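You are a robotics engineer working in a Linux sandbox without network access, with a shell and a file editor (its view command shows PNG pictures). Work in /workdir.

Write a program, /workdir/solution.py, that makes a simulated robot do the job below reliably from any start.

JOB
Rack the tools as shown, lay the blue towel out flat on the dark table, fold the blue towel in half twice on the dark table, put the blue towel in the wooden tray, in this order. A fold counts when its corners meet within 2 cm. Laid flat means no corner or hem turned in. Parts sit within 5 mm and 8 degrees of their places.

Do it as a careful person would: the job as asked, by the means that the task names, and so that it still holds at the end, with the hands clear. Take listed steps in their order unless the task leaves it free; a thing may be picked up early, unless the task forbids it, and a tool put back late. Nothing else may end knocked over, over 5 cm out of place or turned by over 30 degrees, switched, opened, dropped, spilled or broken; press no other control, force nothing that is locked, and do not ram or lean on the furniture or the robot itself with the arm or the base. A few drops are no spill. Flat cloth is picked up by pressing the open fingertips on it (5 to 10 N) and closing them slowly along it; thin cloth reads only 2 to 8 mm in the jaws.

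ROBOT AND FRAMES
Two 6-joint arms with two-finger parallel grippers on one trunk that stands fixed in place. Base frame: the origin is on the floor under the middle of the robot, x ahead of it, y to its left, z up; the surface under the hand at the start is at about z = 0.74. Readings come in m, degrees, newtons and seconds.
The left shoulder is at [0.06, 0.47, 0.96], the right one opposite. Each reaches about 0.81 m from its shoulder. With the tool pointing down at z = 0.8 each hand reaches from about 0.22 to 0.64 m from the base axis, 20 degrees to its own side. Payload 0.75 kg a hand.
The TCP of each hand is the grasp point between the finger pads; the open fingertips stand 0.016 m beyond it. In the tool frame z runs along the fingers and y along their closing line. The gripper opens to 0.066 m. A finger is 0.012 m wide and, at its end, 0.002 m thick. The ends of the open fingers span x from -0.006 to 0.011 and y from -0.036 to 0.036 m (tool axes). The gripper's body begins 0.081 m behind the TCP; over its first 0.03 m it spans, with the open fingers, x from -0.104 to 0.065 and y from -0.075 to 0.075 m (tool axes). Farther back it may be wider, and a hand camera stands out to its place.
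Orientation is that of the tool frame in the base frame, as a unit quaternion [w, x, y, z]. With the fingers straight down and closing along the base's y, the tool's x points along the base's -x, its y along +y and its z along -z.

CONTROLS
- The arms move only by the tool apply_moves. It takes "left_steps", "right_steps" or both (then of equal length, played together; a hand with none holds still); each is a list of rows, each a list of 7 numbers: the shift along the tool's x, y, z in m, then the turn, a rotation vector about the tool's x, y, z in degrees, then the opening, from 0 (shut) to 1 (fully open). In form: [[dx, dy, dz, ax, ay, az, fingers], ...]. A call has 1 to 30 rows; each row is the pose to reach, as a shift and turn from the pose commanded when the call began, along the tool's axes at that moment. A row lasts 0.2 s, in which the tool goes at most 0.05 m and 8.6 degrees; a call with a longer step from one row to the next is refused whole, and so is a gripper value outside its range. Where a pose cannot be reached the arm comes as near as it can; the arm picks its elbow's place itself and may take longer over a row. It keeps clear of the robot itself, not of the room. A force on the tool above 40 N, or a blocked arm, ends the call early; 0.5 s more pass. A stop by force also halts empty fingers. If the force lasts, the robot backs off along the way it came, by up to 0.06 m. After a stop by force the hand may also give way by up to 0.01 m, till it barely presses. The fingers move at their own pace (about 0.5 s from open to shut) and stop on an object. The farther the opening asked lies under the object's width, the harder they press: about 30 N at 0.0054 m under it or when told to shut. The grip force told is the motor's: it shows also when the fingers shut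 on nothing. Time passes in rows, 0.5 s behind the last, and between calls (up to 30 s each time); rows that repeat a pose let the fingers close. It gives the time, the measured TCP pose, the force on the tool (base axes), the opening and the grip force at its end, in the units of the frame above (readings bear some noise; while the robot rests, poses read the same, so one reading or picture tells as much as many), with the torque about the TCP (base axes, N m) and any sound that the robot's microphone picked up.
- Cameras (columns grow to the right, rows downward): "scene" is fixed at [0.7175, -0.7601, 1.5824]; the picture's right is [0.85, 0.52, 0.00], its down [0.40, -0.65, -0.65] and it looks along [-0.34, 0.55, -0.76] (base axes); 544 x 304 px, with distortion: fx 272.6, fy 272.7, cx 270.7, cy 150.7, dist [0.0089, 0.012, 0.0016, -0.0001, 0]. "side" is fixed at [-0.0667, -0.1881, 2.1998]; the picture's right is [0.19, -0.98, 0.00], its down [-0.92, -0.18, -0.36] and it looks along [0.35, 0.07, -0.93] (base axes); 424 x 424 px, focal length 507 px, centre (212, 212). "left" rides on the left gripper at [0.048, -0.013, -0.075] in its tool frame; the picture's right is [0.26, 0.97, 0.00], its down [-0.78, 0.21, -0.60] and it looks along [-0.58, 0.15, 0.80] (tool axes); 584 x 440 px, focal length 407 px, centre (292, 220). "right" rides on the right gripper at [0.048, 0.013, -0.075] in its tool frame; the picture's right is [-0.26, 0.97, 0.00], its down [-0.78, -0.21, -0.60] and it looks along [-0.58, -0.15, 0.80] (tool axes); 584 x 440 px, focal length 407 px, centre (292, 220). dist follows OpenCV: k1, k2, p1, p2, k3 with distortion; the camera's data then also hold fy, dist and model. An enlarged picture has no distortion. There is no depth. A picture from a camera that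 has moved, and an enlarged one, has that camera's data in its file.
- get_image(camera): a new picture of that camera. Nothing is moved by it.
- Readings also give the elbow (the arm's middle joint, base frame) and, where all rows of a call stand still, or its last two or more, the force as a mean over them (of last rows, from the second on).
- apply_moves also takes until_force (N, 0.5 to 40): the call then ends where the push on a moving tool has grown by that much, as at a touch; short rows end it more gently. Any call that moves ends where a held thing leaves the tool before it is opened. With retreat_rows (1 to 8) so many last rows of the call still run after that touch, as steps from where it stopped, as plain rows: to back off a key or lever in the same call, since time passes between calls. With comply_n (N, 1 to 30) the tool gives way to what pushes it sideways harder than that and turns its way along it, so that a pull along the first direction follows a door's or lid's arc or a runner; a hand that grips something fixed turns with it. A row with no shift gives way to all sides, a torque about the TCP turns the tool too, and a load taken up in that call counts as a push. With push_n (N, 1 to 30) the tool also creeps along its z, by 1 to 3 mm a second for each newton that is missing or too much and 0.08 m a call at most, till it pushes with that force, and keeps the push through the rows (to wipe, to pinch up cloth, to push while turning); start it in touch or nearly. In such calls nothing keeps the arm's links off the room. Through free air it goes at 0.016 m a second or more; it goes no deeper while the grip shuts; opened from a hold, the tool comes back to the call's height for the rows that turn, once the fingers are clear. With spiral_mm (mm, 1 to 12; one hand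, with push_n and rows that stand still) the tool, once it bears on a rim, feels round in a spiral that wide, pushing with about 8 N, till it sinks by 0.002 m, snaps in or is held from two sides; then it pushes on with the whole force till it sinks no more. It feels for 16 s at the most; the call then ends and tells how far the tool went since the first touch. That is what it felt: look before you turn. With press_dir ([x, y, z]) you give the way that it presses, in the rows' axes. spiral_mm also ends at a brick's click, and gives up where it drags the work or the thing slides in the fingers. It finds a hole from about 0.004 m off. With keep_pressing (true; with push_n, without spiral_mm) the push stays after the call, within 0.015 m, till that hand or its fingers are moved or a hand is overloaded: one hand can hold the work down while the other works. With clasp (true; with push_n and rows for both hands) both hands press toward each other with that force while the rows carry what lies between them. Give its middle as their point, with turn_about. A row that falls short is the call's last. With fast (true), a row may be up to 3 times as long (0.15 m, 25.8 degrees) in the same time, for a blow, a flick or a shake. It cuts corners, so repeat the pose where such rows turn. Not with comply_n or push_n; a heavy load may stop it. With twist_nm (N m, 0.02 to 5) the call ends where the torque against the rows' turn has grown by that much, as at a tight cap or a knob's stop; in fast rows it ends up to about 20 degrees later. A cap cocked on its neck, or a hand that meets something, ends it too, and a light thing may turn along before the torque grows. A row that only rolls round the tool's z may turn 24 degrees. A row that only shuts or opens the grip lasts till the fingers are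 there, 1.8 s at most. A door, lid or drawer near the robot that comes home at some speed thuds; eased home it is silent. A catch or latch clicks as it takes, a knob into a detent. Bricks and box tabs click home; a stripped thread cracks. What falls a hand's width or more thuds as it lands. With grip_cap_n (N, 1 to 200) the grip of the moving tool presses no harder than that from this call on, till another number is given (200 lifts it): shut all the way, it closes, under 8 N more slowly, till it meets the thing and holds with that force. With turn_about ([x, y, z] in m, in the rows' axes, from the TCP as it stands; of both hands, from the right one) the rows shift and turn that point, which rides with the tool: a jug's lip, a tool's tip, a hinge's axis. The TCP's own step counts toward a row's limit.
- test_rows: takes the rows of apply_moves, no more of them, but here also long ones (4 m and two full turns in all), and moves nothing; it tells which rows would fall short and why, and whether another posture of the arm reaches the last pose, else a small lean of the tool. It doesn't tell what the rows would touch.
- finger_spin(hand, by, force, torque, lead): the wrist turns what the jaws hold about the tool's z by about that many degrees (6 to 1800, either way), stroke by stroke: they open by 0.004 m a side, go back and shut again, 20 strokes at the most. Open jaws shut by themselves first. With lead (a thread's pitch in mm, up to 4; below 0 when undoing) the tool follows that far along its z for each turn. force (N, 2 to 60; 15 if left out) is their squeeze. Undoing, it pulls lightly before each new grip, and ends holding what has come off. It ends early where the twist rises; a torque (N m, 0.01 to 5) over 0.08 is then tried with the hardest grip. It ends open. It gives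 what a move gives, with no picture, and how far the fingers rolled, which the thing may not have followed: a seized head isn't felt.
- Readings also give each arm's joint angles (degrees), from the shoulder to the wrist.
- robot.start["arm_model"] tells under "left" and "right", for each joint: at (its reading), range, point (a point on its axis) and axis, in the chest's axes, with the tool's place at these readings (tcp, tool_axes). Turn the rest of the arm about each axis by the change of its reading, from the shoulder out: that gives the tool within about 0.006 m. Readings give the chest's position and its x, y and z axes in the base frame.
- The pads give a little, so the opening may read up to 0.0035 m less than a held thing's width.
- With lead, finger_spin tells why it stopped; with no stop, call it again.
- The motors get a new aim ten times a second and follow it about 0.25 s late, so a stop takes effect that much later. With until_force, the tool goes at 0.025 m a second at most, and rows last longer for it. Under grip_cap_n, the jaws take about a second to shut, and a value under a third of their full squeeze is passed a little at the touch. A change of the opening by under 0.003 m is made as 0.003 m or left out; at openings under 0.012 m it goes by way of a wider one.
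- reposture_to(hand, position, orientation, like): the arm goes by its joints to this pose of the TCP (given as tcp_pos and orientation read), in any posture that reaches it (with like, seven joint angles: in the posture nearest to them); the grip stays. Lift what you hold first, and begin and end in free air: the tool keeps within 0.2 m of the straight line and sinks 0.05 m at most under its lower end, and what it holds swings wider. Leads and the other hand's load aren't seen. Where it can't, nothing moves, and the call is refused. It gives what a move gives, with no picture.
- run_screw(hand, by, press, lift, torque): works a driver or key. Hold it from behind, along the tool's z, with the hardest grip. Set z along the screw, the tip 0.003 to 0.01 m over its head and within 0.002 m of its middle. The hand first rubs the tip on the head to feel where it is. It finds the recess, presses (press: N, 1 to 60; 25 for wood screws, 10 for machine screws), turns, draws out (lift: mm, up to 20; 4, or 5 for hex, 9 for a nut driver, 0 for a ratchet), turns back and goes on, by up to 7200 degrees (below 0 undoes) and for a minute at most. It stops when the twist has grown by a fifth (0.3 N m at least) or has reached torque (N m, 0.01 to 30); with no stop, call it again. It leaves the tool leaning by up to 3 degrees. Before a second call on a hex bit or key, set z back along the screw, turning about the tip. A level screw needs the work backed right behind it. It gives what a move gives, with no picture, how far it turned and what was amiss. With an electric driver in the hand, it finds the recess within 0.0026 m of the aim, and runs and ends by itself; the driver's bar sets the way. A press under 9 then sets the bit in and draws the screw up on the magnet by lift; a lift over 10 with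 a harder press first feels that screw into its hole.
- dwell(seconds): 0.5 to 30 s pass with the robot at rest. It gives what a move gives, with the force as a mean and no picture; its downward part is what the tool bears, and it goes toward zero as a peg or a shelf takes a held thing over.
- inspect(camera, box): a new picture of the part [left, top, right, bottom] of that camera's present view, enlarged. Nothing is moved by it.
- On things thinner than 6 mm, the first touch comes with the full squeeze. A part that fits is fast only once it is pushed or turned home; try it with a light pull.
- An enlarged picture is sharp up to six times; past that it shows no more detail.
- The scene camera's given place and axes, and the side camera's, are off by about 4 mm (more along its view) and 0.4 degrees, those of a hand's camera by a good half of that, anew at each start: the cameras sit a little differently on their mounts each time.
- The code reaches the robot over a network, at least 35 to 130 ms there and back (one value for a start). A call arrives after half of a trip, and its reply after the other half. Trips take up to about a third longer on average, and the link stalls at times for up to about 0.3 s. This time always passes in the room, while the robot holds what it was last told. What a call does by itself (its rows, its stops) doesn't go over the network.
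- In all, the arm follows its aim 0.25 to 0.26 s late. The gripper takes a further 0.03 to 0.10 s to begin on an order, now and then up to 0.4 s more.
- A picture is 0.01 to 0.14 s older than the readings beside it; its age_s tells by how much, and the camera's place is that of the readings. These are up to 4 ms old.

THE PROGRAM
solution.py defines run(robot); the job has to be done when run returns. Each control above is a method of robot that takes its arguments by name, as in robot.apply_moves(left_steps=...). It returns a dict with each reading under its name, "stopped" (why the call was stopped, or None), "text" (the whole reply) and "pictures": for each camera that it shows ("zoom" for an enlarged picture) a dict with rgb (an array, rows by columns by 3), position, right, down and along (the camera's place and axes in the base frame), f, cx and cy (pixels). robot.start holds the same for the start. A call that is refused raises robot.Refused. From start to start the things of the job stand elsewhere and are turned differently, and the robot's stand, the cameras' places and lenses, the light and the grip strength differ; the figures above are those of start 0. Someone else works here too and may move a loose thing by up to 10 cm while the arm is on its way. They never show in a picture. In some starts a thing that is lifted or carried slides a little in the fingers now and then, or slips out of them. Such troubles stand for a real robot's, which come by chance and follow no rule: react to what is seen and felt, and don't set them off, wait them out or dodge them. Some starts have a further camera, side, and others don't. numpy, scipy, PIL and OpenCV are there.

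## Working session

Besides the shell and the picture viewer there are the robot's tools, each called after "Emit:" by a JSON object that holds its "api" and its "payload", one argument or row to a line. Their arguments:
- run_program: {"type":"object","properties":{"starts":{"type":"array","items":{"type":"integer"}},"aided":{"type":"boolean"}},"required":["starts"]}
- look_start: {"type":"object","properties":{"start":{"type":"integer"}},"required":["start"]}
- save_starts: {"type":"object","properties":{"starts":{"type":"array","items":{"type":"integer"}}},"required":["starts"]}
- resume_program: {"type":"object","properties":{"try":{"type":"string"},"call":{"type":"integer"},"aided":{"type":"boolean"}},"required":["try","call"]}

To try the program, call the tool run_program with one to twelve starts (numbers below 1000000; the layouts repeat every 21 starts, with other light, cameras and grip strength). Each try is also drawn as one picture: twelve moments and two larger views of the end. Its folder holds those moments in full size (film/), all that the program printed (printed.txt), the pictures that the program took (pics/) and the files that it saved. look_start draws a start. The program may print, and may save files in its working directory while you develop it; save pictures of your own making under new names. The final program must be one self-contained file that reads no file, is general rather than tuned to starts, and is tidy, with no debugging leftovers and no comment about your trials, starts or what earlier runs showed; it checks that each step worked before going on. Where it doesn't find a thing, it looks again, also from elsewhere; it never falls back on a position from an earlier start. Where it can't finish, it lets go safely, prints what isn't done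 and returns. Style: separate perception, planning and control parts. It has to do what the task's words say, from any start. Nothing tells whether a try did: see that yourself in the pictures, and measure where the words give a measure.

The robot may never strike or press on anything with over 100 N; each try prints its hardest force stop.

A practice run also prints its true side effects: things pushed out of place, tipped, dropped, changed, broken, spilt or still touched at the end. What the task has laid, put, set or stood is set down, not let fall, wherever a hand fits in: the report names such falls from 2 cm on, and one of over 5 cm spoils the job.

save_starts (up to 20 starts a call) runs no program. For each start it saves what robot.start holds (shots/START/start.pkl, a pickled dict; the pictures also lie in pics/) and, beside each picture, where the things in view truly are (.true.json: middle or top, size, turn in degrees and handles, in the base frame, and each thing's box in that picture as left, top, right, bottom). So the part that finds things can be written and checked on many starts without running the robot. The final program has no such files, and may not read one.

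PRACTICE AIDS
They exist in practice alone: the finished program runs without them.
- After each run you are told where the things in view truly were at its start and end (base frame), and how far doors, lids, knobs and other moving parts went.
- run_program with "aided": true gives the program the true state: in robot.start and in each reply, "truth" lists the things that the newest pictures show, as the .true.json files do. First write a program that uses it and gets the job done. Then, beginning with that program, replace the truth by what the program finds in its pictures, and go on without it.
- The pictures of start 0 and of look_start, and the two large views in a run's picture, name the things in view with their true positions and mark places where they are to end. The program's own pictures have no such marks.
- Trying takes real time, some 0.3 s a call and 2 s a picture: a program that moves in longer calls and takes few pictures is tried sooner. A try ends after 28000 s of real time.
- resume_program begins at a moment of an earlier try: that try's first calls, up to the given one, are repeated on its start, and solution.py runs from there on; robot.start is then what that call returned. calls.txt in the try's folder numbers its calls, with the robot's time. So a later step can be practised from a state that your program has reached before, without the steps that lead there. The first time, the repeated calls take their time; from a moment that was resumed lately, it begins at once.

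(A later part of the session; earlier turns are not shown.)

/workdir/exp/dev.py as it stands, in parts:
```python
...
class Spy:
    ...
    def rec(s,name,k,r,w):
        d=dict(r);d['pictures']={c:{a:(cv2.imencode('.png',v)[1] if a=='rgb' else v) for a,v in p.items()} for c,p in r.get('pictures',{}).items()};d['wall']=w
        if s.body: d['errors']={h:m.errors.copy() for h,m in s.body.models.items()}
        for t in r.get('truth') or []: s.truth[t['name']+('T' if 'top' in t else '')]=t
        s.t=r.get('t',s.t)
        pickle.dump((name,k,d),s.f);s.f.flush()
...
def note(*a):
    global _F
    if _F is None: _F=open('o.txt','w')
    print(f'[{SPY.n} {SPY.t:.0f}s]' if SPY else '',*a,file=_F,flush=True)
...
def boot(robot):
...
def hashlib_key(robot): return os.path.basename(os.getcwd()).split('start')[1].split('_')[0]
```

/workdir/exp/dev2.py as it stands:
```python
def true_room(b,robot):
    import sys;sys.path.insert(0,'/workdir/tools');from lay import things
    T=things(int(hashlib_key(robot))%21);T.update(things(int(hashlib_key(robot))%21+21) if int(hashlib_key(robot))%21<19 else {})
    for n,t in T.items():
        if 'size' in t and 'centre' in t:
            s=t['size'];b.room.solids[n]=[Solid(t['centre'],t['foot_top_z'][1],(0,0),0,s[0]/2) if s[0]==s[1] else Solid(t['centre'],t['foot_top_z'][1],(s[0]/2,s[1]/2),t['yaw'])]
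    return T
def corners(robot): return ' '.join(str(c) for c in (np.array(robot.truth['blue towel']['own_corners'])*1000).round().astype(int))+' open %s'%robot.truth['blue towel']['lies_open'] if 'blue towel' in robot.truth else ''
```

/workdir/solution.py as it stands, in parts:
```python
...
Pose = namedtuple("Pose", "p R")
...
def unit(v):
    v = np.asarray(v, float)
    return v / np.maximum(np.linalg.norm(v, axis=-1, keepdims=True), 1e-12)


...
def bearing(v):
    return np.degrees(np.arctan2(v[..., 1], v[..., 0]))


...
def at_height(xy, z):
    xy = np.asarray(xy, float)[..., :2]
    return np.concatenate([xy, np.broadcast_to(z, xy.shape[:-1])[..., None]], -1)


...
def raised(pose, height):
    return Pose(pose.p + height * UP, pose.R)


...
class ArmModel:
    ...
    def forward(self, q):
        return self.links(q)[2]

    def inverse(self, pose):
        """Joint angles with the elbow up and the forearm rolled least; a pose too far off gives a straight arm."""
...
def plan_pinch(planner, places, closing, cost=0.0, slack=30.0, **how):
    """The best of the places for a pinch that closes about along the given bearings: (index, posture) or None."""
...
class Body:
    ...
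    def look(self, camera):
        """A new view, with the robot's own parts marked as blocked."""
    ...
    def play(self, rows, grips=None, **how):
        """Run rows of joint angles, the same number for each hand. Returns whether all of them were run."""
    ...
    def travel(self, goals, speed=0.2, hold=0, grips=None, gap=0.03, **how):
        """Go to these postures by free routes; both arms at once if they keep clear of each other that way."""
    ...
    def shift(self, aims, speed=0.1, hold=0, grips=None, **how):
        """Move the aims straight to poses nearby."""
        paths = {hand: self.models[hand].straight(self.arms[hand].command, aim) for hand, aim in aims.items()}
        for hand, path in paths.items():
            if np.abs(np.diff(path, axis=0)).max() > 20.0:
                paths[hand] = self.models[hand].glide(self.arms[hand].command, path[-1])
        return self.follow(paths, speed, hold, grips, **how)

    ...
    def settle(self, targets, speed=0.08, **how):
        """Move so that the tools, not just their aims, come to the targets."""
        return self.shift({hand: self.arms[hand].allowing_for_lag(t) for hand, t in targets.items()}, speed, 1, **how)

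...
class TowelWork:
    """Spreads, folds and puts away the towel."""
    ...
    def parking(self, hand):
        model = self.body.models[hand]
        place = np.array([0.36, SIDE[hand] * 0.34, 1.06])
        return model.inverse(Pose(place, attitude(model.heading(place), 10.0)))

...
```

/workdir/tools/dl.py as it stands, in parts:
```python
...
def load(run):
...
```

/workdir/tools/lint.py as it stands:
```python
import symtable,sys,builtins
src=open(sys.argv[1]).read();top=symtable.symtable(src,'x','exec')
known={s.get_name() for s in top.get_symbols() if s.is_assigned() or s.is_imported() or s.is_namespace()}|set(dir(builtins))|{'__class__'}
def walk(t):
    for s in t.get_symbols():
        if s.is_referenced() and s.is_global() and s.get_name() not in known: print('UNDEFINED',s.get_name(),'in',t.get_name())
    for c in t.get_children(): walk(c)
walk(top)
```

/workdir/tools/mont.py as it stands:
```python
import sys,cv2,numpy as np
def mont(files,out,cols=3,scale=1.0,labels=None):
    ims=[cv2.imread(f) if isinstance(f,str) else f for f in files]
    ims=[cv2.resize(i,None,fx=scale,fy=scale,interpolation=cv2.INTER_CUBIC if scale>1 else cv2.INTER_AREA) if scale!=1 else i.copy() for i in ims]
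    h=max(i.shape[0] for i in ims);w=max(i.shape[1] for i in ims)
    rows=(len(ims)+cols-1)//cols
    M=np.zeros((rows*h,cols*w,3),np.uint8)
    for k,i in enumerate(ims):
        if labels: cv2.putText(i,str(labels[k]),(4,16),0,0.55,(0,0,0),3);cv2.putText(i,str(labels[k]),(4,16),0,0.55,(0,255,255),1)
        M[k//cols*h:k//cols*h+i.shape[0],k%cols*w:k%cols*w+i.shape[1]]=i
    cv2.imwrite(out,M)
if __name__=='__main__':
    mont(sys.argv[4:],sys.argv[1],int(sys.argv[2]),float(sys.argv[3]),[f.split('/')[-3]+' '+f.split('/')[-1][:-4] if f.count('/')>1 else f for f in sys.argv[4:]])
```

```bash
cd /workdir; cat src/h_towel_plan.py src/r_towel.py; for f in exp/dev.py exp/dev2.py exp/cl3.py tools/build.sh tools/lib.py tools/sh.py tools/top.py tools/o.sh tools/fake.py; do echo "#### $f"; cat $f; done
```

```text
# ======================================================================================
# Planning: where and how to work the towel
# ======================================================================================

PINCH_OPENING = 0.04
PINCH_INSET = 0.015
PINCH_REACH = 0.66


def beyond_reach(planner, places, reach=PINCH_REACH):
    return np.maximum(length(places - planner.model.shoulder[:2]) - reach, 0.0)


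def plan_lane(planners, room):
    """Start and direction of a free strip along which the right hand can draw out the towel."""
    x, y, angle = options(np.arange(0.32, 0.50, 0.01), np.arange(-0.08, 0.16, 0.01), np.arange(-90.0, -29.0, 5.0))
    start, way = np.stack([x, y], -1), direction(angle)
    strip = start[:, None] + np.linspace(-0.05, 0.42, 12)[:, None] * way[:, None]
    wanted = np.array([0.06, 0.08, 0.10, 0.11, 0.11, 0.11, 0.11, 0.10, 0.08, 0.07, 0.07, 0.08])
    cost = np.maximum(wanted - room.free_ground(strip), 0.0).max(-1)
    cost += 2.0 * (beyond_reach(planners["right"], strip[:, 1], 0.63) + beyond_reach(planners["right"], strip[:, -1], 0.63)
                   + beyond_reach(planners["left"], strip[:, 3], 0.64))
    best = np.argmin(cost + 0.01 * np.abs(angle + 70.0) / 20 + 0.05 * length(start - [0.38, 0.06]))
    return start[best], way[best]


def plan_spot(planners, room):
    """Middle of the place for the flat towel, and the way from its near to its far long edge."""
    x, y, angle = options(np.arange(0.39, 0.52, 0.005), np.arange(-0.22, 0.16, 0.01), np.arange(-30.0, 31.0, 5.0))
    centre, way = np.stack([x, y], -1), direction(angle)
    u, v = options(np.linspace(-0.5, 0.5, 5) * TOWEL_SHORT, np.linspace(-0.5, 0.5, 7) * TOWEL_LONG)
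    sheet = centre[:, None] + u[:, None] * way[:, None] + v[:, None] * across(way)[:, None]
    cost = np.maximum(0.06 - room.distance(at_height(sheet, TABLE_Z)), 0.0).max(-1)
    cost += np.maximum(0.08 - room.distance(at_height(sheet, 0.85), ["base plate"]), 0.0).max(-1)
    cost += 2.0 * np.maximum(TABLE_FRONT + 0.03 - sheet[..., 0], 0.0).max(-1)
    for hand in HANDS:
        cost += beyond_reach(planners[hand], sheet[:, v * SIDE[hand] > 0.4 * TOWEL_LONG], 0.62).max(-1)
    best = np.argmin(cost + 0.01 * np.abs(angle) / 30 + 0.02 * length(centre - [0.42, -0.04]))
    return centre[best], way[best]


def plan_pinch(planner, places, closing, cost=0.0, slack=30.0, **how):
    """The best of the places for a pinch that closes about along the given bearings: (index, posture) or None."""
    places, closing = np.atleast_2d(places), np.atleast_1d(closing)
    index, flip, off, tilt = options(np.arange(len(places)), (-90.0, 90.0), np.linspace(-slack, slack, 9), np.arange(0.0, 43.0, 6.0))
    yaw = closing[index] + flip + off
    poses = tool_at(at_height(places[index], CLOTH_Z), attitude(yaw, tilt))
    cost = (np.broadcast_to(cost, len(places))[index] + np.abs(off) / 20 + tilt / 30
            + np.abs(wrap(yaw - planner.model.heading(places[index]))) / 120)
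    found = planner.choose(poses, cost, gap=0.01, opening=PINCH_OPENING, touch_table=True, **how)
    return found and (index[found[0]], found[1])


def plan_hold(planner, place, yaw, tilt=0.0, slack=30.0):
    """A posture with the fingertips at the place and the pads about along the yaw."""
    off, tilts, lean = options(np.linspace(-slack, slack, 7), np.arange(0.0, 100.0, 6.0), (-20.0, -10.0, 0.0, 10.0, 20.0))
    poses = tool_at(place, attitude(yaw + off, tilts, lean))
    found = planner.choose(poses, np.abs(off) / 20 + np.abs(tilts - tilt) / 30 + np.abs(lean) / 8, gap=0.008, touch_table=True, other=False)
    if found is None:
        raise Trouble("the %s arm cannot hold the towel there" % planner.arm.hand)
    return found[1]


# ======================================================================================
# Control: the towel
# ======================================================================================

class TowelWork:
    """Spreads, folds and puts away the towel."""

    def __init__(self, body, place):
        self.body, self.arms, self.planners, self.room = body, body.arms, body.planners, body.room
        self.place = place

    def holds(self, hand):
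        return self.arms[hand].grip == 0 and self.arms[hand].width > 0.001

    def parking(self, hand):
        model = self.body.models[hand]
        place = np.array([0.36, SIDE[hand] * 0.34, 1.06])
        return model.inverse(Pose(place, attitude(model.heading(place), 10.0)))

    def view_from_above(self, hand, place, distance, avoid=()):
        spot = at_height(place, TABLE_Z)
        goal = self.planners[hand].viewpoint(spot, distance, 10.0, avoid=avoid)
        if goal is None:
            return None
        self.body.travel({hand: goal}, hold=2, grips={hand: MAX_OPENING})
        return self.body.look(hand)

    def map_towel(self, hands=HANDS, least=2):
        """Look at the towel from above till its whole outline is seen."""
        views, target = [], self.place
        for _ in range(5):
            hand = min(hands, key=lambda h: length(target - self.body.models[h].shoulder[:2]) + 0.1 * sum(v.model.hand == h for v in views))
            if OTHER[hand] in hands and length(self.arms[OTHER[hand]].pose.p[:2] - target) < 0.25:
                self.body.travel({OTHER[hand]: self.parking(OTHER[hand])})
            view = self.view_from_above(hand, target, 0.40, [v.pose.p for v in views])
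            if view is None:
                break
            views.append(view)
            towel = TowelMap(views)
            if not towel.found:
                continue
            self.place, unseen = towel.centre, towel.unseen_rim()
            if len(unseen) < 10 and len(views) >= least:
                break
            target = towel.centre if len(unseen) < 10 else (towel.centre + unseen[np.argmax(length(unseen - towel.centre))]) / 2
        return TowelMap(views)

    def pinch(self, postures, opening=PINCH_OPENING):
        """Press the open fingertips on the cloth and close them slowly along it."""
        targets = {hand: self.body.models[hand].forward(q) for hand, q in postures.items()}
        above = {hand: self.body.models[hand].inverse(raised(t, 0.075)) for hand, t in targets.items()}
        self.body.travel(above, hold=1, grips=dict.fromkeys(postures, MAX_OPENING), gap=0.02)
        for hand in postures: self.body.look(hand)  #DEV
        for height in (0.03, 0.008, -0.005):
            self.body.settle({hand: raised(t, height) for hand, t in targets.items()}, grips=dict.fromkeys(postures, opening))
        for hand in postures: show(self.body, hand, 'pressed %s' % (self.arms[hand].pose.p - targets[hand].p))  #DEV
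        count = int(opening / 0.005)
        quiver = np.outer(np.arange(count + 3) % 2, np.eye(6)[5]) * 0.8
        closing = np.append(np.linspace(opening, 0.0, count + 1)[1:], [0.0] * 3)
        self.body.play({hand: self.arms[hand].command + quiver for hand in postures}, dict.fromkeys(postures, closing))
        for hand in postures: show(self.body, hand, 'pinched %s' % (self.arms[hand].pose.p - targets[hand].p))  #DEV
        return all(self.holds(hand) for hand in postures)

    def pinch_corners(self, corners):
        postures = {}
        for hand, corner in corners.items():
            found = plan_pinch(self.planners[hand], corner.place + PINCH_INSET * corner.inward, bearing(corner.inward),
                               other=None if self.holds(OTHER[hand]) else False)
            if found is None:
                return False
            postures[hand] = found[1]
        return self.pinch(postures)

    def let_go(self, hands):
        """Open the fingers just over the table and draw them up."""
        self.body.set_grips(dict.fromkeys(hands, 0.03))
        self.body.lift(hands, 0.10, grips=dict.fromkeys(hands, 0.045))

    def pick_heap(self, towel):
        """Pinch an outer tip of the heap with the right hand."""
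        rim = towel.outline[::6]
        share, inward, _ = towel.around(rim)
        found = plan_pinch(self.planners["right"], rim + PINCH_INSET * inward, bearing(inward), 12.0 * share, other=False)
        if found is None:
            raise Trouble("the towel is out of reach")
        self.body.travel({"left": self.parking("left")})
        return self.pinch({"right": found[1]})

    def hang_and_draw(self, start, way):
        """Let the towel hang from the right hand, then draw it out on the table so that its lowest tip trails."""
        planner, arm = self.planners["right"], self.arms["right"]
        shoulder, here = arm.model.shoulder[:2], arm.fingertip[:2]
        drawn_in = shoulder + unit(here - shoulder) * min(length(here - shoulder), 0.58)
        for place, z, speed in ((drawn_in, 1.20, 0.18), (start - 0.05 * way, 1.22, 0.15), (start + 0.40 * way, 0.775, 0.12)):
            self.body.glide({"right": plan_hold(planner, at_height(place, z), arm.model.heading(place), slack=0.0)}, speed, hold=2)
        self.lower(["right"], 0.004, 0.02 * way)

    def lower(self, hands, height, shift=np.zeros(2)):
        """Bring the fingertips down to this height over the table."""
        self.body.settle({hand: tool_at(at_height(self.arms[hand].fingertip[:2] + shift, CLOTH_Z + height), self.arms[hand].pose.R) for hand in hands})

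    def trailing_tip(self, start, way):
        """The far end of the towel that the right hand has drawn out, as the left hand's camera shows it."""
        views, target = [], start + 0.04 * way
        for _ in range(3):
            views.append(self.view_from_above("left", target, 0.30, [v.pose.p for v in views]))
            if views[-1] is None:
                return None
            towel = TowelMap(views)
            if not towel.found:
                target = target + 0.08 * way
                continue
            target = towel.outline[np.argmax(length(towel.outline - self.arms["right"].fingertip[:2]))]
            tip = towel.tip_near(target, 0.02)
            if tip is not None:
                return tip
        return None

    def carry_together(self, goals, speed=0.15, hold=0):
        """Bring both hands to these postures while the distance between them changes evenly."""
        t = np.linspace(0.0, 1.0, PATH_POINTS)[:, None]
        a, b = ({hand: self.body.models[hand].forward(q[hand]).p for hand in HANDS}
                for q in ({hand: arm.command for hand, arm in self.arms.items()}, goals))
        spans = [ends["left"] - ends["right"] for ends in (a, b)]
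        middle = (1 - t) * (a["left"] + a["right"]) / 2 + t * (b["left"] + b["right"]) / 2
        span = unit((1 - t) * spans[0] + t * spans[1]) * ((1 - t) * length(spans[0]) + t * length(spans[1]))
        self.body.follow({hand: self.body.models[hand].glide(self.arms[hand].command, goals[hand], middle + SIDE[hand] * span / 2)
                          for hand in HANDS}, speed, hold)

    def abreast(self, middle, z, way, span, pads=90.0):
        """Postures that hold the cloth so far apart across the way, the pads turned inward from it by this angle."""
        return {hand: plan_hold(self.planners[hand], at_height(middle + SIDE[hand] * span / 2 * across(way), z), bearing(way) - SIDE[hand] * pads)
                for hand in HANDS}

    def lay_down(self, end, way, span, drop):
        """Hang the cloth between the hands, then draw it onto the table so that they stop either side of the end."""
        tips = {hand: arm.fingertip for hand, arm in self.arms.items()}
        apart = tips["left"] - tips["right"]
        top, start = TABLE_Z + drop + 0.08, end - (drop + 0.06) * way
        self.body.lift(HANDS, 0.06)
        self.carry_together(self.abreast((tips["left"] + tips["right"])[:2] / 2, top + 0.04, -across(unit(apart[:2])), min(span, length(apart)), 60.0))
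        self.carry_together(self.abreast(start, top + 0.02, way, span), hold=3)
        note('hung', corners(self.body.robot) if self.body.look('scene') else 0)  #DEV
        self.carry_together(self.abreast(start + 0.005 * way, top - 0.04, way, span))
        self.carry_together(self.abreast(end - 0.02 * way, TABLE_Z + 0.025, way, span, 60.0), 0.10)
        self.lower(HANDS, 0.004, 0.02 * way)
        note('laid', corners(self.body.robot) if self.body.look('scene') else 0)  #DEV

    def hold_diagonal(self, towel):
        """Draw the towel out by tip after tip till two opposite corners are held. Returns their distance, or None."""
        start, way = plan_lane(self.planners, self.room)
        note('lane', start, way)  #DEV
        if not self.pick_heap(towel):
            return None
        for _ in range(4):
            self.hang_and_draw(start, way)
            self.place = start + 0.2 * way
            tip = self.trailing_tip(start, way) if self.holds("right") else None
            if tip is None:
                return None
            reach = length(tip.place - self.arms["right"].fingertip[:2])
            note('tip', tip, reach, corners(self.body.robot))  #DEV
            if reach > TOWEL_DIAGONAL - 0.045:
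                return reach - 0.035 if self.pinch_corners({"left": tip}) else None
            self.let_go(["right"])
            self.body.travel({"left": self.parking("left")})
            if not self.pinch_corners({"right": tip}):
                return None
        return None

    def hold_long_edge(self, span, centre, way):
        """Lay the towel down doubled along its diagonal and take the corner beside the left hand's one."""
        end = centre + 0.10 * way
        self.lay_down(end, way, span, 0.19)
        self.let_go(["right"])
        expected = end - 0.2 * way - 0.075 * across(way)
        view = self.view_from_above("right", expected, 0.30)
        tip = view and TowelMap([view]).tip_near(expected, 0.08)
        note('wing', tip, expected, corners(self.body.robot))  #DEV
        return tip is not None and self.holds("left") and self.pinch_corners({"right": tip})


#### exp/dev.py
import pickle, time, os, sys, traceback
np.set_printoptions(precision=4,suppress=True,linewidth=200)
class Spy:
    def __init__(s,robot):
        s.r=robot;s.start=robot.start;s.Refused=robot.Refused;s.truth={};s.body=None
        s.f=open('log.stream','wb');s.n=0;s.t=robot.start.get('t',0);s.rec('start',{},robot.start,0)
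    def rec(s,name,k,r,w):
        d=dict(r);d['pictures']={c:{a:(cv2.imencode('.png',v)[1] if a=='rgb' else v) for a,v in p.items()} for c,p in r.get('pictures',{}).items()};d['wall']=w
        if s.body: d['errors']={h:m.errors.copy() for h,m in s.body.models.items()}
        for t in r.get('truth') or []: s.truth[t['name']+('T' if 'top' in t else '')]=t
        s.t=r.get('t',s.t)
        pickle.dump((name,k,d),s.f);s.f.flush()
    def __getattr__(s,name):
        def f(**k):
            t=time.time();r=getattr(s.r,name)(**k);s.n+=1;s.rec(name,k,r,time.time()-t)
            ex={a:b for a,b in r.items() if not a.startswith(('left_','right_','chest','truth','text','pictures','taken')) and 'joints allow' not in a and a!='t' and b}
            if ex: note('   !',ex)
            return r
        return f
_F=None;SPY=None
def note(*a):
    global _F
    if _F is None: _F=open('o.txt','w')
    print(f'[{SPY.n} {SPY.t:.0f}s]' if SPY else '',*a,file=_F,flush=True)
def show(b,h,tag=''):
    a=b.arms[h];note(tag,h,'pos',(a.pose.p*1e3).round(1),'lag',((a.pose.p-a.aim.p)*1e3).round(1),'F',a.force.round(1),'w',a.width,b.reply[h+'_finger_force'])
def run(robot):
    global SPY
    SPY=Spy(robot);t=time.time();c=time.process_time()
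    try: main(SPY)
    except BaseException: note(traceback.format_exc());print(traceback.format_exc()[-400:])
    print('wall %.0f cpu %.0f'%(time.time()-t,time.process_time()-c))
def boot(robot):
    b=Body(robot);robot.body=b;cv2.setNumThreads(1)
    f='/workdir/cal/%s.pkl'%hashlib_key(robot)
    if robot.start['t']>0:
        for h,e in pickle.load(open(f,'rb')).items(): b.models[h].errors=e
        for h in HANDS:
            b.arms[h].command_known=False
            if b.arms[h].width<.015: b.arms[h].grip=0
        return b,None
    if os.path.exists(f) and not globals().get('SURVEY_ALWAYS'):
        for h,e in pickle.load(open(f,'rb')).items(): b.models[h].errors=e
        return b,None
    views,m=survey(b);note('matches',m,*[b.models[h].errors.round(3) for h in HANDS])
    pickle.dump({h:b.models[h].errors for h in HANDS},open(f,'wb'))
    return b,views
def hashlib_key(robot): return os.path.basename(os.getcwd()).split('start')[1].split('_')[0]
#### exp/dev2.py
def true_room(b,robot):
    import sys;sys.path.insert(0,'/workdir/tools');from lay import things
    T=things(int(hashlib_key(robot))%21);T.update(things(int(hashlib_key(robot))%21+21) if int(hashlib_key(robot))%21<19 else {})
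    for n,t in T.items():
        if 'size' in t and 'centre' in t:
            s=t['size'];b.room.solids[n]=[Solid(t['centre'],t['foot_top_z'][1],(0,0),0,s[0]/2) if s[0]==s[1] else Solid(t['centre'],t['foot_top_z'][1],(s[0]/2,s[1]/2),t['yaw'])]
    return T
def corners(robot): return ' '.join(str(c) for c in (np.array(robot.truth['blue towel']['own_corners'])*1000).round().astype(int))+' open %s'%robot.truth['blue towel']['lies_open'] if 'blue towel' in robot.truth else ''
#### exp/cl3.py
def main(robot):
    b,_=boot(robot);T=true_room(b,robot);W=TowelWork(b,np.array(T['blue towel']['centre'][:2]))
    m=W.map_towel();note('area',m.area,m.centre,corners(robot))
    centre,way=plan_spot(b.planners,b.room);note('spot',centre,way)
    span=W.hold_diagonal(m)
    if span is None or not W.hold_long_edge(span,centre,way): return
    W.lay_down(centre+.11*way,way,.305,.225);W.let_go(HANDS)
    for k in range(2):
        W.place=centre;m=W.map_towel();r=m.rectangle();note('area',m.area,r,corners(robot))
        if k==1: return
        cs={h:m.tip_near(centre-.125*way+SIDE[h]*.18*across(way),.09) for h in HANDS};note(cs)
        if None in cs.values() or not W.pinch_corners(cs): return
        W.lay_down(centre+.11*way,way,.315,.225);W.let_go(HANDS)
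#### tools/build.sh
#!/bin/bash
cd /workdir; (echo 'import os;os.environ["OMP_NUM_THREADS"]=os.environ["OPENBLAS_NUM_THREADS"]="1"'; cat src/*.py exp/dev.py exp/dev2.py "$@") > solution.py; python3 -m py_compile solution.py
python3 tools/lint.py solution.py
#### tools/lib.py
import sys,glob,os
os.environ.setdefault('OMP_NUM_THREADS','1');os.environ.setdefault('OPENBLAS_NUM_THREADS','1')
sys.path.insert(0,'/workdir/tools')
from dl import *
for f in sorted(glob.glob('/workdir/src/*.py')): exec(compile(open(f).read(),f,'exec'))
def start_of(L):
    s=dict(L[0][2]);s['pictures']={c:{**p,'rgb':cv2.imdecode(p['rgb'],1)} for c,p in s['pictures'].items()};return s
def models_of(L):
    s=start_of(L);return {h:ArmModel(h,s) for h in HANDS}
def mkview(v,models):
    h=v['cam'];V=View(v,models.get(h),v['read'][h+'_gripper_width'] if h in HANDS else 0);V.call=v['call'];V.cam=h;V.truth=v.get('truth');V.read=v['read'];return V

def allviews(run,cams=HANDS):
    L,V=load(run);M=models_of(L)
    e=[r['errors'] for _,_,r in L if 'errors' in r]
    if e:
        for h in HANDS: M[h].errors=e[-1][h]
    elif os.path.exists(f'/workdir/runs/{run}/cal.pkl'):
        for h,x in pickle.load(open(f'/workdir/runs/{run}/cal.pkl','rb')).items(): M[h].errors=x
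    return L,M,{v['call']:mkview(v,M) for v in V if v['cam'] in cams and v['call']>0 and not v['zoom']}
def tr(v,name):
    for t in v.truth or []:
        if t['name']==name and 'top' not in t: return t
def up(im): return np.ascontiguousarray(im[::-1,::-1,::-1] if im.ndim==3 else im[::-1,::-1])
#### tools/sh.py
import sys
from lib import *
# usage: sh.py cols scale run:calls,... ...
cols=int(sys.argv[1]);sc=float(sys.argv[2]);ims=[];lab=[]
for a in sys.argv[3:]:
    run,calls=a.split(':');L,M,V=allviews(run,('left','right','scene','side'));S=[]
    for c in calls.split(','):
        if '-' in c: a,b=c.split('-');S+=range(int(a),int(b or 9999)+1)
        else: S.append(int(c))
    for c in S:
        if c not in V: continue
        v=V[c];im=v.rgb.copy();t=tr(v,'blue towel');hand=v.cam in HANDS
        im=up(im) if hand else im[:,:,::-1].copy()
        if t and not os.environ.get('NOT'):
            for k,p in enumerate(t['own_corners']):
                q,d=v.project(np.array(p))
                if d<=0.01: continue
                q=np.array(v.size)-1-q if hand else q;q=tuple(int(x) for x in q);cv2.circle(im,q,4,(0,0,255),1);cv2.putText(im,str(k),(q[0]+5,q[1]),0,.5,(0,0,255),1)
        ims.append(im);lab.append(f"{run.split('start')[1]}:{c} {v.cam}")
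mont(ims,'/workdir/view/a.png',cols,sc,lab)
#### tools/top.py
import sys
from lib import *
# top.py cols step radius run:calls
cols=int(sys.argv[1]);step=float(sys.argv[2]);rad=float(sys.argv[3]);ims=[];lab=[]
for a in sys.argv[4:]:
    run,calls=a.split(':');L,M,V=allviews(run)
    for g in calls.split(','):
        if '-' in g: a,b=g.split('-');vs=[V[c] for c in range(int(a),int(b or 9999)+1) if c in V]
        else: vs=[V[int(c)] for c in g.split('+')]
        t=[tr(v,'blue towel') for v in vs if tr(v,'blue towel')];t=t[-1] if t else None
        ch=Chart.around(t['centre'] if t else TowelMap(vs).centre,rad,step);P=ch.places();best=np.zeros(ch.shape);im=np.zeros(ch.shape+(3,),np.uint8)
        for k,v in enumerate(vs):
            w=v.coverage(ch,.742,.4)*(1-.1*k);m=w>best;im[m]=v.flatten(v.rgb,ch,.742)[m];best=np.maximum(best,w)
        im=up(im)
        for k,p in enumerate(t['own_corners'] if t else []):
            q=tuple(int(x) for x in (np.array(ch.shape)-1-ch.cell(np.array(p)))[::-1]);cv2.circle(im,q,3,(0,0,255),1);cv2.putText(im,f'{k}:{(p[2]-.74)*1e3:.0f}',(q[0]+5,q[1]),0,.4,(0,0,255),1)
        ims.append(im);lab.append(f"{run.split('start')[1]}:{g}")
mont(ims,'/workdir/view/a.png',cols,1,lab)
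#### tools/o.sh
#!/bin/bash
for r in "$@"; do echo "== $r"; grep -v -E "pressed|matches" /workdir/runs/$r/o.txt | sed -E 's/array\(//g; s/np.float[0-9]+//g; s/ +/ /g; s/([0-9]\.[0-9]{3})[0-9]+/\1/g; s/ pos \[[^]]*\] lag \[[^]]*\]//' | cut -c1-200; done
#### tools/fake.py
# kinematic stand-in for smoke tests of motion code
from lib import *
class Fake:
    class Refused(Exception): pass
    def __init__(s,n):
        s.start=pickle.load(open(f'/workdir/shots/{n}/start.pkl','rb'));s.M={h:ArmModel(h,s.start) for h in HANDS};s.t=0
        s.P={h:Pose(np.array(s.start[h+'_tcp_pos']),q2R(s.start[h+'_orientation'])) for h in HANDS};s.w=dict.fromkeys(HANDS,.066);s.thick=.003
    def rep(s):
        r={'t':s.t,'stopped':None,'pictures':{},'text':''}
        for h in HANDS:
            x,y,z,w=Rotation.from_matrix(s.P[h].R).as_quat();q=s.M[h].inverse(s.P[h])
            r.update({h+'_tcp_pos':s.P[h].p,h+'_orientation':[w,x,y,z],h+'_force':[0,0,0],h+'_gripper_width':max(s.w[h],s.thick),h+'_finger_force':0,h+'_joint angles':np.insert(q,2,0)})
        return r
    def apply_moves(s,**k):
        for h in HANDS:
            if h+'_steps' in k:
                r=np.array(k[h+'_steps']);assert len(r)<=30;R=from_rotvec(np.vstack([[0,0,0],r[:,3:6]]));P=np.vstack([[0,0,0],r[:,:3]])
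                assert length(np.diff(P,axis=0)).max()<=.05 and length(to_rotvec(np.swapaxes(R[:-1],1,2)@R[1:])).max()<=8.6,'step'
                p,R0=s.P[h];q=s.M[h].inverse(Pose(p+P@R0.T,R0@R));e=s.M[h].ease(q).min()
                if e<-3: print('UNEASY',h,e,q[np.argmin(s.M[h].ease(q))])
                s.P[h]=Pose(p+R0@P[-1],R0@R[-1]);s.w[h]=r[-1,6]*.066
        s.t+=len(r)*.2+.5;return s.rep()
    def dwell(s,seconds): s.t+=seconds;return s.rep()
    def reposture_to(s,hand,position,orientation,like): s.P[hand]=Pose(np.array(position),q2R(orientation));return s.rep()
    def get_image(s,camera):
        p=dict(s.start['pictures'].get(camera))
        if camera in HANDS:
            m=s.M[camera];P=s.P[camera];R=P.R@m.mount.R;p.update(position=P.p+P.R@m.mount.p+m.camera_bias,right=R[:,0],down=R[:,1],along=R[:,2])
        return {'pictures':{camera:p}}
```

```bash
cd /workdir; tools/o.sh 009_start5; tail -30 runs/009_start5/calls.txt | cut -c1-120; python3 tools/top.py 2 0.0008 0.27 009_start5:57+58,84+85; cat tools/dl.py
```

```text
== 009_start5
[4 6s] area 0.024 [ 0.629 -0.297] [ 679 -314 741] [ 740 -245 741] [ 662 -233 786] [ 547 -405 742] open 0.23
[4 6s] spot [ 0.445 -0.03 ] [1. 0.]
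[4 6s] lane [0.39 0.06] [ 0.5 -0.866]
[11 21s] pinched [0.003 0.003 0. ] right F [ 3. 1.5 12.7] w 0.002 33.4
[17 41s] tip Corner(place=[0.44 , 0.081]), inward=[ 0.505, -0.862]), angle=(113.835)) 0.409 [388 -29 741] [437 83 741] [ 547 -175 741] [ 603 -292 745] open 0.47
[23 52s] pinched [ 0.001 -0.001 -0.001] left F [-0.1 -0.3 7.2] w 0.002 9.7
[27 60s] hung [311 35 815] [ 294 156 1025] [302 -94 828] [ 295 -211 1027] open 0.22
[31 67s] laid [347 50 741] [541 155 746] [368 -78 745] [ 546 -203 746] open 0.42
[35 73s] wing Corner(place=[ 0.375, -0.070]), inward=[0.957, 0.289]), angle=(105.617)) [ 0.345 -0.105] [347 50 741] [542 155 746] [368 -77 745] [ 553 -217 752] open 0.43
[41 83s] pinched [ 0.003 0.000 -0.000] right F [-2.6 -4.3 9.2] w 0.002 10.8
[45 91s] hung [318 106 851] [ 265 115 1061] [ 266 -190 1075] [ 279 -232 858] open 0.12
[49 98s] laid [404 96 741] [551 117 747] [ 542 -180 761] [ 350 -248 741] open 0.7
[58 119s] area 0.085 Rectangle(centre=[ 0.465, -0.066]), axes=[[ 0.033, 0.999],
 [-0.999, 0.033]]), size=[0.37 , 0.276])) [404 97 741] [578 92 741] [ 566 -186 784] [ 350 -248 741] open 0.81
[58 119s] {'left': Corner(place=[0.381, 0.12 ]), inward=[ 0.345, -0.938]), angle=(104.413)), 'right': Corner(place=[ 0.344, -0.246]), inward=[0.668, 0.743]), angle=(101.707))}
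[65 130s] pinched [ 0.000 -0.002 -0.000] left F [-1.3 1.1 9.6] w 0.002 11.4
[65 130s] pinched [0.006 0.002 0.001] right F [ 2.5 1.5 16.4] w 0.005 5.7
[69 139s] hung [ 271 113 1045] [286 162 858] [ 293 -164 819] [ 269 -184 1059] open 0.12
[73 146s] laid [546 110 741] [359 159 741] [ 356 -155 741] [ 553 -178 746] open 0.71
[85 165s] area 0.074 Rectangle(centre=[ 0.441, -0.016]), axes=[[ 0., 1.],
 [-1., 0.]]), size=[0.354, 0.243])) [524 125 741] [359 159 741] [ 356 -155 741] [ 549 -193 758] open 0.72
56 115.0 s get_image
57 118.6 s apply_moves
58 118.7 s get_image
59 123.3 s apply_moves
60 123.4 s get_image
61 123.5 s get_image
62 125.1 s apply_moves
63 126.3 s apply_moves
64 127.3 s apply_moves
65 130.3 s apply_moves
66 131.8 s apply_moves
67 136.2 s apply_moves
68 138.8 s apply_moves
69 138.9 s get_image
70 140.3 s apply_moves
71 144.9 s apply_moves
72 146.2 s apply_moves
73 146.3 s get_image
74 147.3 s apply_moves
75 149.3 s apply_moves
76 152.1 s apply_moves
77 154.9 s apply_moves
78 154.9 s get_image
79 157.5 s apply_moves
80 157.6 s get_image
81 160.3 s apply_moves
82 160.4 s get_image
83 162.8 s apply_moves
84 165.2 s apply_moves
85 165.3 s get_image
import pickle,cv2,numpy as np,sys,glob
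from scipy.spatial.transform import Rotation as Ro
sys.path.insert(0,'/workdir/tools')
from mont import mont
np.set_printoptions(precision=4,suppress=True,linewidth=170)
def q2R(q): return Ro.from_quat([q[1],q[2],q[3],q[0]]).as_matrix()
def load(run):
    import os
    if os.path.exists(f'/workdir/runs/{run}/log.pkl'): L=pickle.load(open(f'/workdir/runs/{run}/log.pkl','rb'))
    else:
        L=[];f=open(f'/workdir/runs/{run}/log.stream','rb')
        try:
            while True: L.append(pickle.load(f))
        except (EOFError,pickle.UnpicklingError): pass
    views=[];last=None
    for i,(n,k,r) in enumerate(L):
        if 'left_tcp_pos' in r: last=r
        for c,p in r['pictures'].items():
            v=dict(p);v['rgb']=cv2.imdecode(p['rgb'],1);v['cam']=k.get('camera',c);v['zoom']=c=='zoom';v['call']=i;v['read']=last;v['truth']=r.get('truth')
            v['R']=np.array([p['right'],p['down'],p['along']]).T
            u,_,w=np.linalg.svd(v['R']);v['R']=u@w
            views.append(v)
    return L,views
def bgr(v): return v['rgb'][:,:,::-1].copy()Traceback (most recent call last):
  File "/workdir/tools/top.py", line 9, in <module>
    else: vs=[V[int(c)] for c in g.split('+')]
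              ~^^^^^^^^
KeyError: 57
```

View /workdir/view/a.png

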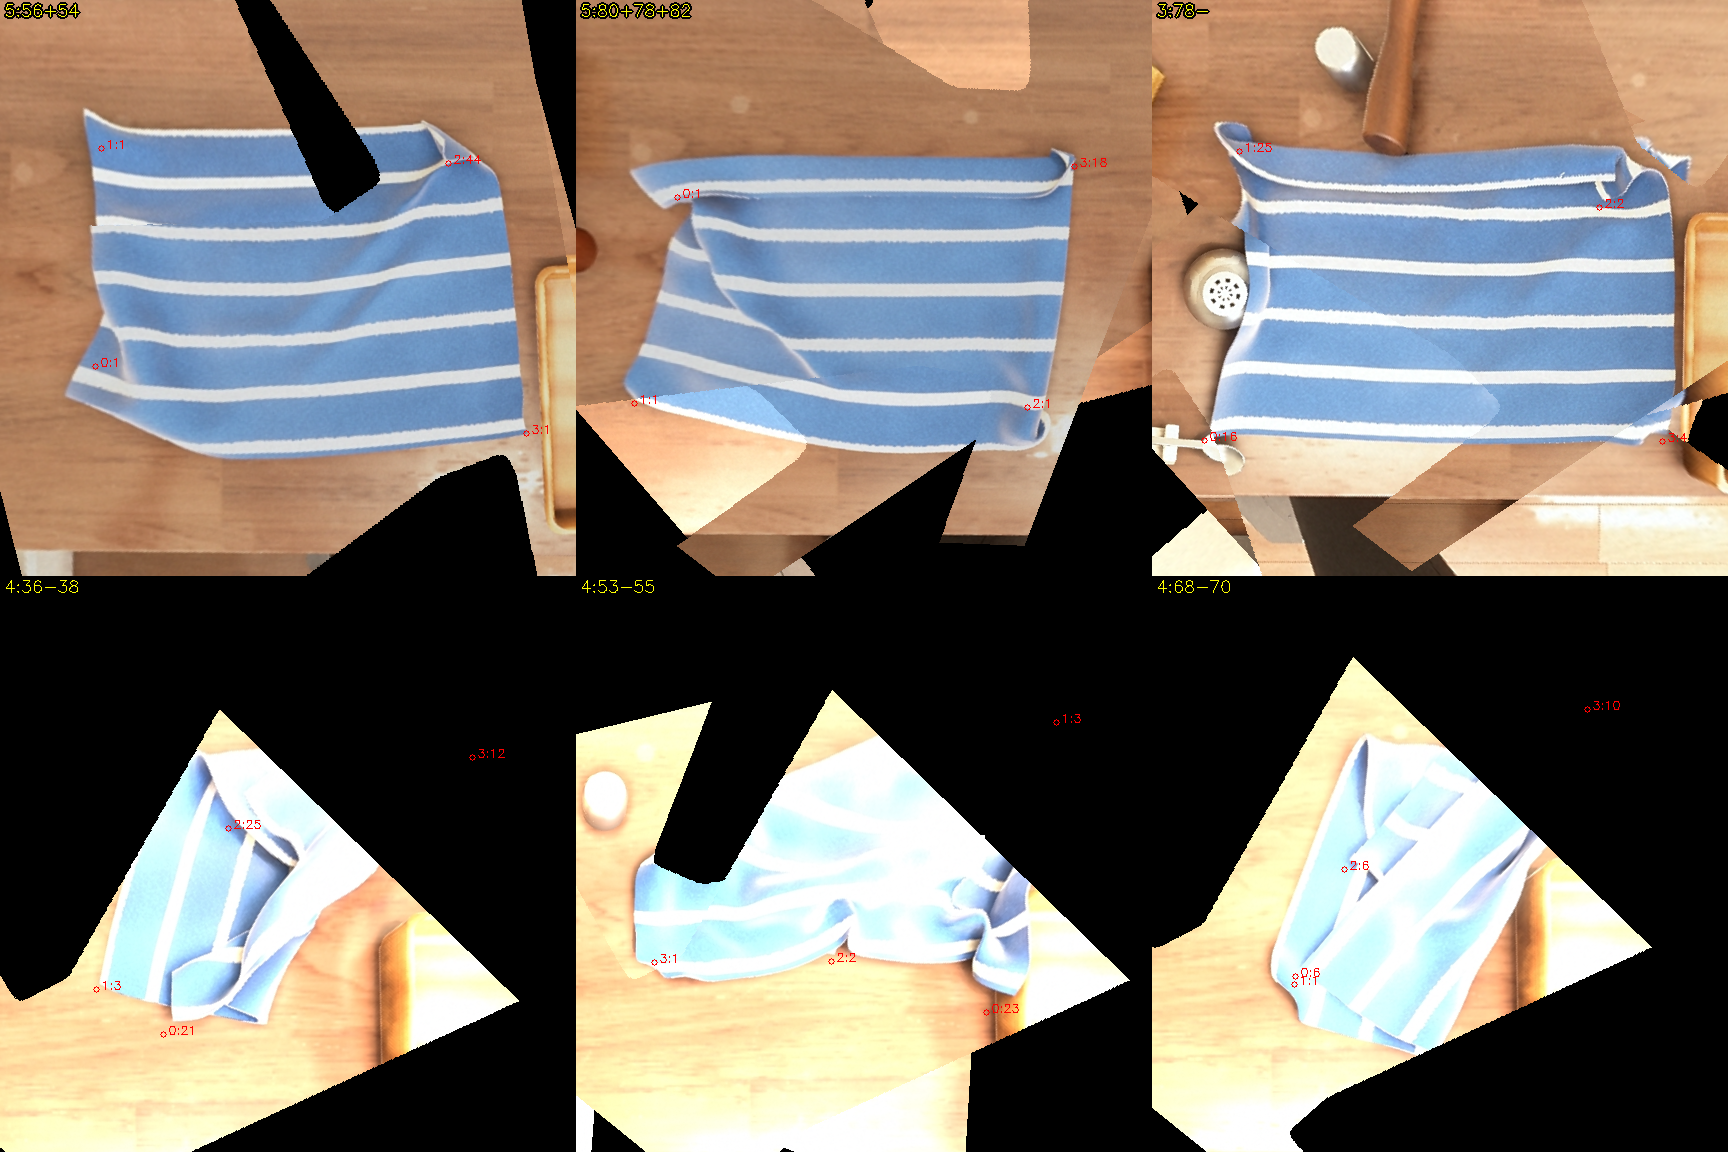

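```bash
cd /workdir; cat > exp/dev3.py <<'EOF'
def tc(robot,k=None):
    c=np.array(robot.truth['blue towel']['own_corners']);return c if k is None else c[k]
def snap(b,h,tag=''):
    b.look(h);note(tag,'w %.4f'%b.arms[h].width,'F',b.arms[h].force.round(0),'tip',(b.arms[h].fingertip*1e3).round(0),corners(b.robot))
def ramp(b,grips,step=.005,hold=0):
    n=max(int(np.ceil(max(abs(b.arms[h].grip-g) for h,g in grips.items())/step)),1)
    qv=np.outer(np.arange(n+hold)%2,np.eye(6)[5])*0.8
    b.play({h:b.arms[h].command+qv for h in grips},{h:np.append(np.linspace(b.arms[h].grip,g,n+1)[1:],[g]*hold) for h,g in grips.items()})
def down(b,h,place,closing,opening,depth=-.005,slack=10):
    f=plan_pinch(b.planners[h],place,closing,slack=slack,other=False);t=b.models[h].forward(f[1])
    b.travel({h:b.models[h].inverse(raised(t,.06))},hold=1,grips={h:opening},gap=.015)
    for z in (.025,.008,depth): b.settle({h:raised(t,z)})
    return t
def move(b,h,d,speed=.06,**k):
    a=b.arms[h].aim;b.shift({h:Pose(a.p+np.array(d),a.R)},speed,1,**k)
def variant():
    import fcntl
    with open('/workdir/exp/counter','r+') as f:
        fcntl.flock(f,fcntl.LOCK_EX);n=int(f.read() or 0);f.seek(0);f.write(str(n+1));f.truncate()
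    note('variant',n);print('variant',n);return n
EOF
cat > tools/build.sh <<'EOF'
#!/bin/bash
cd /workdir; (echo 'import os;os.environ["OMP_NUM_THREADS"]=os.environ["OPENBLAS_NUM_THREADS"]="1"'; cat src/*.py exp/dev.py exp/dev2.py exp/dev3.py "$@") > solution.py; python3 -m py_compile solution.py
python3 tools/lint.py solution.py; echo -n 0 > exp/counter
EOF
cat > exp/cl4.py <<'EOF'
def main(robot):
    b,_=boot(robot);T=true_room(b,robot);W=TowelWork(b,np.array(T['blue towel']['centre'][:2]));n=variant()
    b.travel({'left':W.parking('left')})
    h='right';c=np.array([.350,-.248]);u=unit([.68,.73])
    inset,opening=[(.015,.04),(.032,.04),(.008,.025)][n]
    t=down(b,h,c+inset*u,bearing(u),opening);snap(b,h,'pressed')
    ramp(b,{h:opening/2});snap(b,h,'half')
    ramp(b,{h:0},hold=3);snap(b,h,'shut')
    move(b,h,[0,0,.035]);snap(b,h,'up')
    move(b,h,[*(.04*u),.06]);snap(b,h,'up2')
    b.settle({h:Pose(t.p+at_height(-.02*u,.025),t.R)});snap(b,h,'out')
    b.settle({h:Pose(t.p+at_height(-.012*u,.006),t.R)});b.settle({h:Pose(t.p+at_height(-.01*u,-.003),t.R)});snap(b,h,'down')
    ramp(b,{h:opening/2});snap(b,h,'half')
    ramp(b,{h:opening+.005},hold=1);snap(b,h,'open')
    move(b,h,[0,0,.05]);snap(b,h,'off')
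EOF
tools/build.sh exp/cl4.py
```

```text
(no output)
```

Emit:
{"api": "resume_program", "payload": {
  "try": "009_start5",
  "call": 58,
  "aided": true
}}

```text
start 5: the program ran to its end; ended at 119 s after 0 calls; force stops 0; side effects: none; picture: runs/010_start5/film.png
truly, at the start (base frame, m): tool stand middle [0.597, 0.318, 0.766], turned -91.0 degrees; small shaker middle [0.485, 0.576, 0.789], turned 4.0 degrees; copper jigger middle [0.478, 0.213, 0.776], turned 84.0 degrees; walnut muddler middle [0.361, 0.4, 0.816], turned -65.0 degrees; short bar spoon middle [0.304, 0.413, 0.757], turned -87.0 degrees; strainer top middle [0.469, 0.411, 0.764], turned 60.0 degrees; shaker cap middle [0.407, 0.491, 0.751], turned 174.0 degrees; blue towel middle [0.644, -0.284, 0.76], its own corners [[0.679, -0.314, 0.741], [0.74, -0.245, 0.741], [0.662, -0.233, 0.786], [0.547, -0.405, 0.742]], 23% lying open; dark table top [0.63, 0.0, 0.74], turned -90.0 degrees; wooden tray top [0.386, -0.382, 0.746], turned -87.0 degrees; spoon rest middle [0.304, 0.418, 0.748], turned -87.0 degrees
truly, at the end (base frame, m): tool stand middle [0.597, 0.318, 0.766], turned -91.0 degrees; small shaker middle [0.485, 0.576, 0.789], turned 4.0 degrees; copper jigger middle [0.478, 0.213, 0.776], turned 84.0 degrees; walnut muddler middle [0.361, 0.4, 0.816], turned -65.0 degrees; short bar spoon middle [0.304, 0.413, 0.757], turned -87.0 degrees; strainer top middle [0.469, 0.411, 0.764], turned 60.0 degrees; shaker cap middle [0.407, 0.491, 0.751], turned 174.0 degrees; blue towel middle [0.467, -0.057, 0.745], its own corners [[0.404, 0.097, 0.741], [0.578, 0.092, 0.741], [0.566, -0.186, 0.784], [0.35, -0.248, 0.741]], 81% lying open; dark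 table top [0.63, 0.0, 0.74], turned -90.0 degrees; wooden tray top [0.386, -0.382, 0.746], turned -87.0 degrees; spoon rest middle [0.304, 0.418, 0.748], turned -87.0 degrees; wooden tray middle [0.386, -0.382, 0.755], turned -87.0 degrees
init__
    self.arms = {hand: Arm(hand, robot.start) for hand in HANDS}
                       ~~~^^^^^^^^^^^^^^^^^^^
  File "solution.py", line 771, in __init__
    self.model = ArmModel(hand, start)
                 ~~~~~~~~^^^^^^^^^^^^^
  File "solution.py", line 156, in __init__
    camera = camera_pose(start["pictures"][hand])
                         ~~~~~~~~~~~~~~~~~^^^^^^
KeyError: 'left'

wall 0 cpu 0
```

Emit:
{"api": "resume_program", "payload": {
  "try": "009_start5",
  "call": 58,
  "aided": true
}}

```text
start 5: the program ran to its end; ended at 119 s after 0 calls; force stops 0; side effects: none; picture: runs/011_start5/film.png
truly, at the start (base frame, m): tool stand middle [0.597, 0.318, 0.766], turned -91.0 degrees; small shaker middle [0.485, 0.576, 0.789], turned 4.0 degrees; copper jigger middle [0.478, 0.213, 0.776], turned 84.0 degrees; walnut muddler middle [0.361, 0.4, 0.816], turned -65.0 degrees; short bar spoon middle [0.304, 0.413, 0.757], turned -87.0 degrees; strainer top middle [0.469, 0.411, 0.764], turned 60.0 degrees; shaker cap middle [0.407, 0.491, 0.751], turned 174.0 degrees; blue towel middle [0.644, -0.284, 0.76], its own corners [[0.679, -0.314, 0.741], [0.74, -0.245, 0.741], [0.662, -0.233, 0.786], [0.547, -0.405, 0.742]], 23% lying open; dark table top [0.63, 0.0, 0.74], turned -90.0 degrees; wooden tray top [0.386, -0.382, 0.746], turned -87.0 degrees; spoon rest middle [0.304, 0.418, 0.748], turned -87.0 degrees
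truly, at the end (base frame, m): tool stand middle [0.597, 0.318, 0.766], turned -91.0 degrees; small shaker middle [0.485, 0.576, 0.789], turned 4.0 degrees; copper jigger middle [0.478, 0.213, 0.776], turned 84.0 degrees; walnut muddler middle [0.361, 0.4, 0.816], turned -65.0 degrees; short bar spoon middle [0.304, 0.413, 0.757], turned -87.0 degrees; strainer top middle [0.469, 0.411, 0.764], turned 60.0 degrees; shaker cap middle [0.407, 0.491, 0.751], turned 174.0 degrees; blue towel middle [0.467, -0.057, 0.745], its own corners [[0.404, 0.097, 0.741], [0.578, 0.092, 0.741], [0.566, -0.186, 0.784], [0.35, -0.248, 0.741]], 81% lying open; dark table top [0.63, 0.0, 0.74], turned -90.0 degrees; wooden tray top [0.386, -0.382, 0.746], turned -87.0 degrees; spoon rest middle [0.304, 0.418, 0.748], turned -87.0 degrees; wooden tray middle [0.386, -0.382, 0.755], turned -87.0 degrees
init__
    self.arms = {hand: Arm(hand, robot.start) for hand in HANDS}
                       ~~~^^^^^^^^^^^^^^^^^^^
  File "solution.py", line 771, in __init__
    self.model = ArmModel(hand, start)
                 ~~~~~~~~^^^^^^^^^^^^^
  File "solution.py", line 156, in __init__
    camera = camera_pose(start["pictures"][hand])
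                         ~~~~~~~~~~~~~~~~~^^^^^^
KeyError: 'left'

wall 0 cpu 0
```

```bash
cd /workdir; ls runs | tail -4
```

```text
009_start4
009_start5
010_start5
011_start5
```

```bash
cd /workdir; python3 - <<'EOF'
s=open('exp/dev.py').read()
s=s.replace("""s.r=robot;s.start=robot.start;s.Refused=robot.Refused;s.truth={};s.body=None
""","""s.r=robot;s.start=robot.start;s.Refused=robot.Refused;s.truth={};s.body=None
        if robot.start.get('t',1)>0:
            z=pickle.load(open('/workdir/cal/start%s.pkl'%hashlib_key(robot),'rb')) if os.path.exists('/workdir/cal/start%s.pkl'%hashlib_key(robot)) else pickle.load(open('/workdir/shots/%s/start.pkl'%hashlib_key(robot),'rb'))
            s.start={**z,**robot.start,'pictures':z['pictures'],'arm_model':z['arm_model']}
        elif int(hashlib_key(robot))>39: pickle.dump(dict(robot.start),open('/workdir/cal/start%s.pkl'%hashlib_key(robot),'wb'))
""").replace("s.rec('start',{},robot.start,0)","s.rec('start',{},s.start,0)")
open('exp/dev.py','w').write(s)
EOF
tools/build.sh exp/cl4.py
```

```text
(no output)
```

Emit:
{"api": "resume_program", "payload": {
  "try": "009_start5",
  "call": 58,
  "aided": true
}}

```text
start 5: the program ran to its end; ended at 120 s after 2 calls; force stops 0; side effects: none; picture: runs/012_start5/film.png
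truly, at the start (base frame, m): tool stand middle [0.597, 0.318, 0.766], turned -91.0 degrees; small shaker middle [0.485, 0.576, 0.789], turned 4.0 degrees; copper jigger middle [0.478, 0.213, 0.776], turned 84.0 degrees; walnut muddler middle [0.361, 0.4, 0.816], turned -65.0 degrees; short bar spoon middle [0.304, 0.413, 0.757], turned -87.0 degrees; strainer top middle [0.469, 0.411, 0.764], turned 60.0 degrees; shaker cap middle [0.407, 0.491, 0.751], turned 174.0 degrees; blue towel middle [0.644, -0.284, 0.76], its own corners [[0.679, -0.314, 0.741], [0.74, -0.245, 0.741], [0.662, -0.233, 0.786], [0.547, -0.405, 0.742]], 23% lying open; dark table top [0.63, 0.0, 0.74], turned -90.0 degrees; wooden tray top [0.386, -0.382, 0.746], turned -87.0 degrees; spoon rest middle [0.304, 0.418, 0.748], turned -87.0 degrees
truly, at the end (base frame, m): tool stand middle [0.597, 0.318, 0.766], turned -91.0 degrees; small shaker middle [0.485, 0.576, 0.789], turned 4.0 degrees; copper jigger middle [0.478, 0.213, 0.776], turned 84.0 degrees; walnut muddler middle [0.361, 0.4, 0.816], turned -65.0 degrees; short bar spoon middle [0.304, 0.413, 0.757], turned -87.0 degrees; strainer top middle [0.469, 0.411, 0.764], turned 60.0 degrees; shaker cap middle [0.407, 0.491, 0.751], turned 174.0 degrees; blue towel middle [0.467, -0.057, 0.745], its own corners [[0.404, 0.097, 0.741], [0.578, 0.092, 0.741], [0.566, -0.186, 0.784], [0.35, -0.248, 0.741]], 81% lying open; dark table top [0.63, 0.0, 0.74], turned -90.0 degrees; wooden tray top [0.386, -0.382, 0.746], turned -87.0 degrees; spoon rest middle [0.304, 0.418, 0.748], turned -87.0 degrees; wooden tray middle [0.386, -0.382, 0.755], turned -87.0 degrees
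variant 0
~~^^^^^
  File "solution.py", line 1245, in main
    t=down(b,h,c+inset*u,bearing(u),opening);snap(b,h,'pressed')
  File "solution.py", line 1229, in down
    f=plan_pinch(b.planners[h],place,closing,slack=slack,other=False);t=b.models[h].forward(f[1])
                                                                                            ~^^^
TypeError: 'NoneType' object is not subscriptable

wall 1 cpu 0
```

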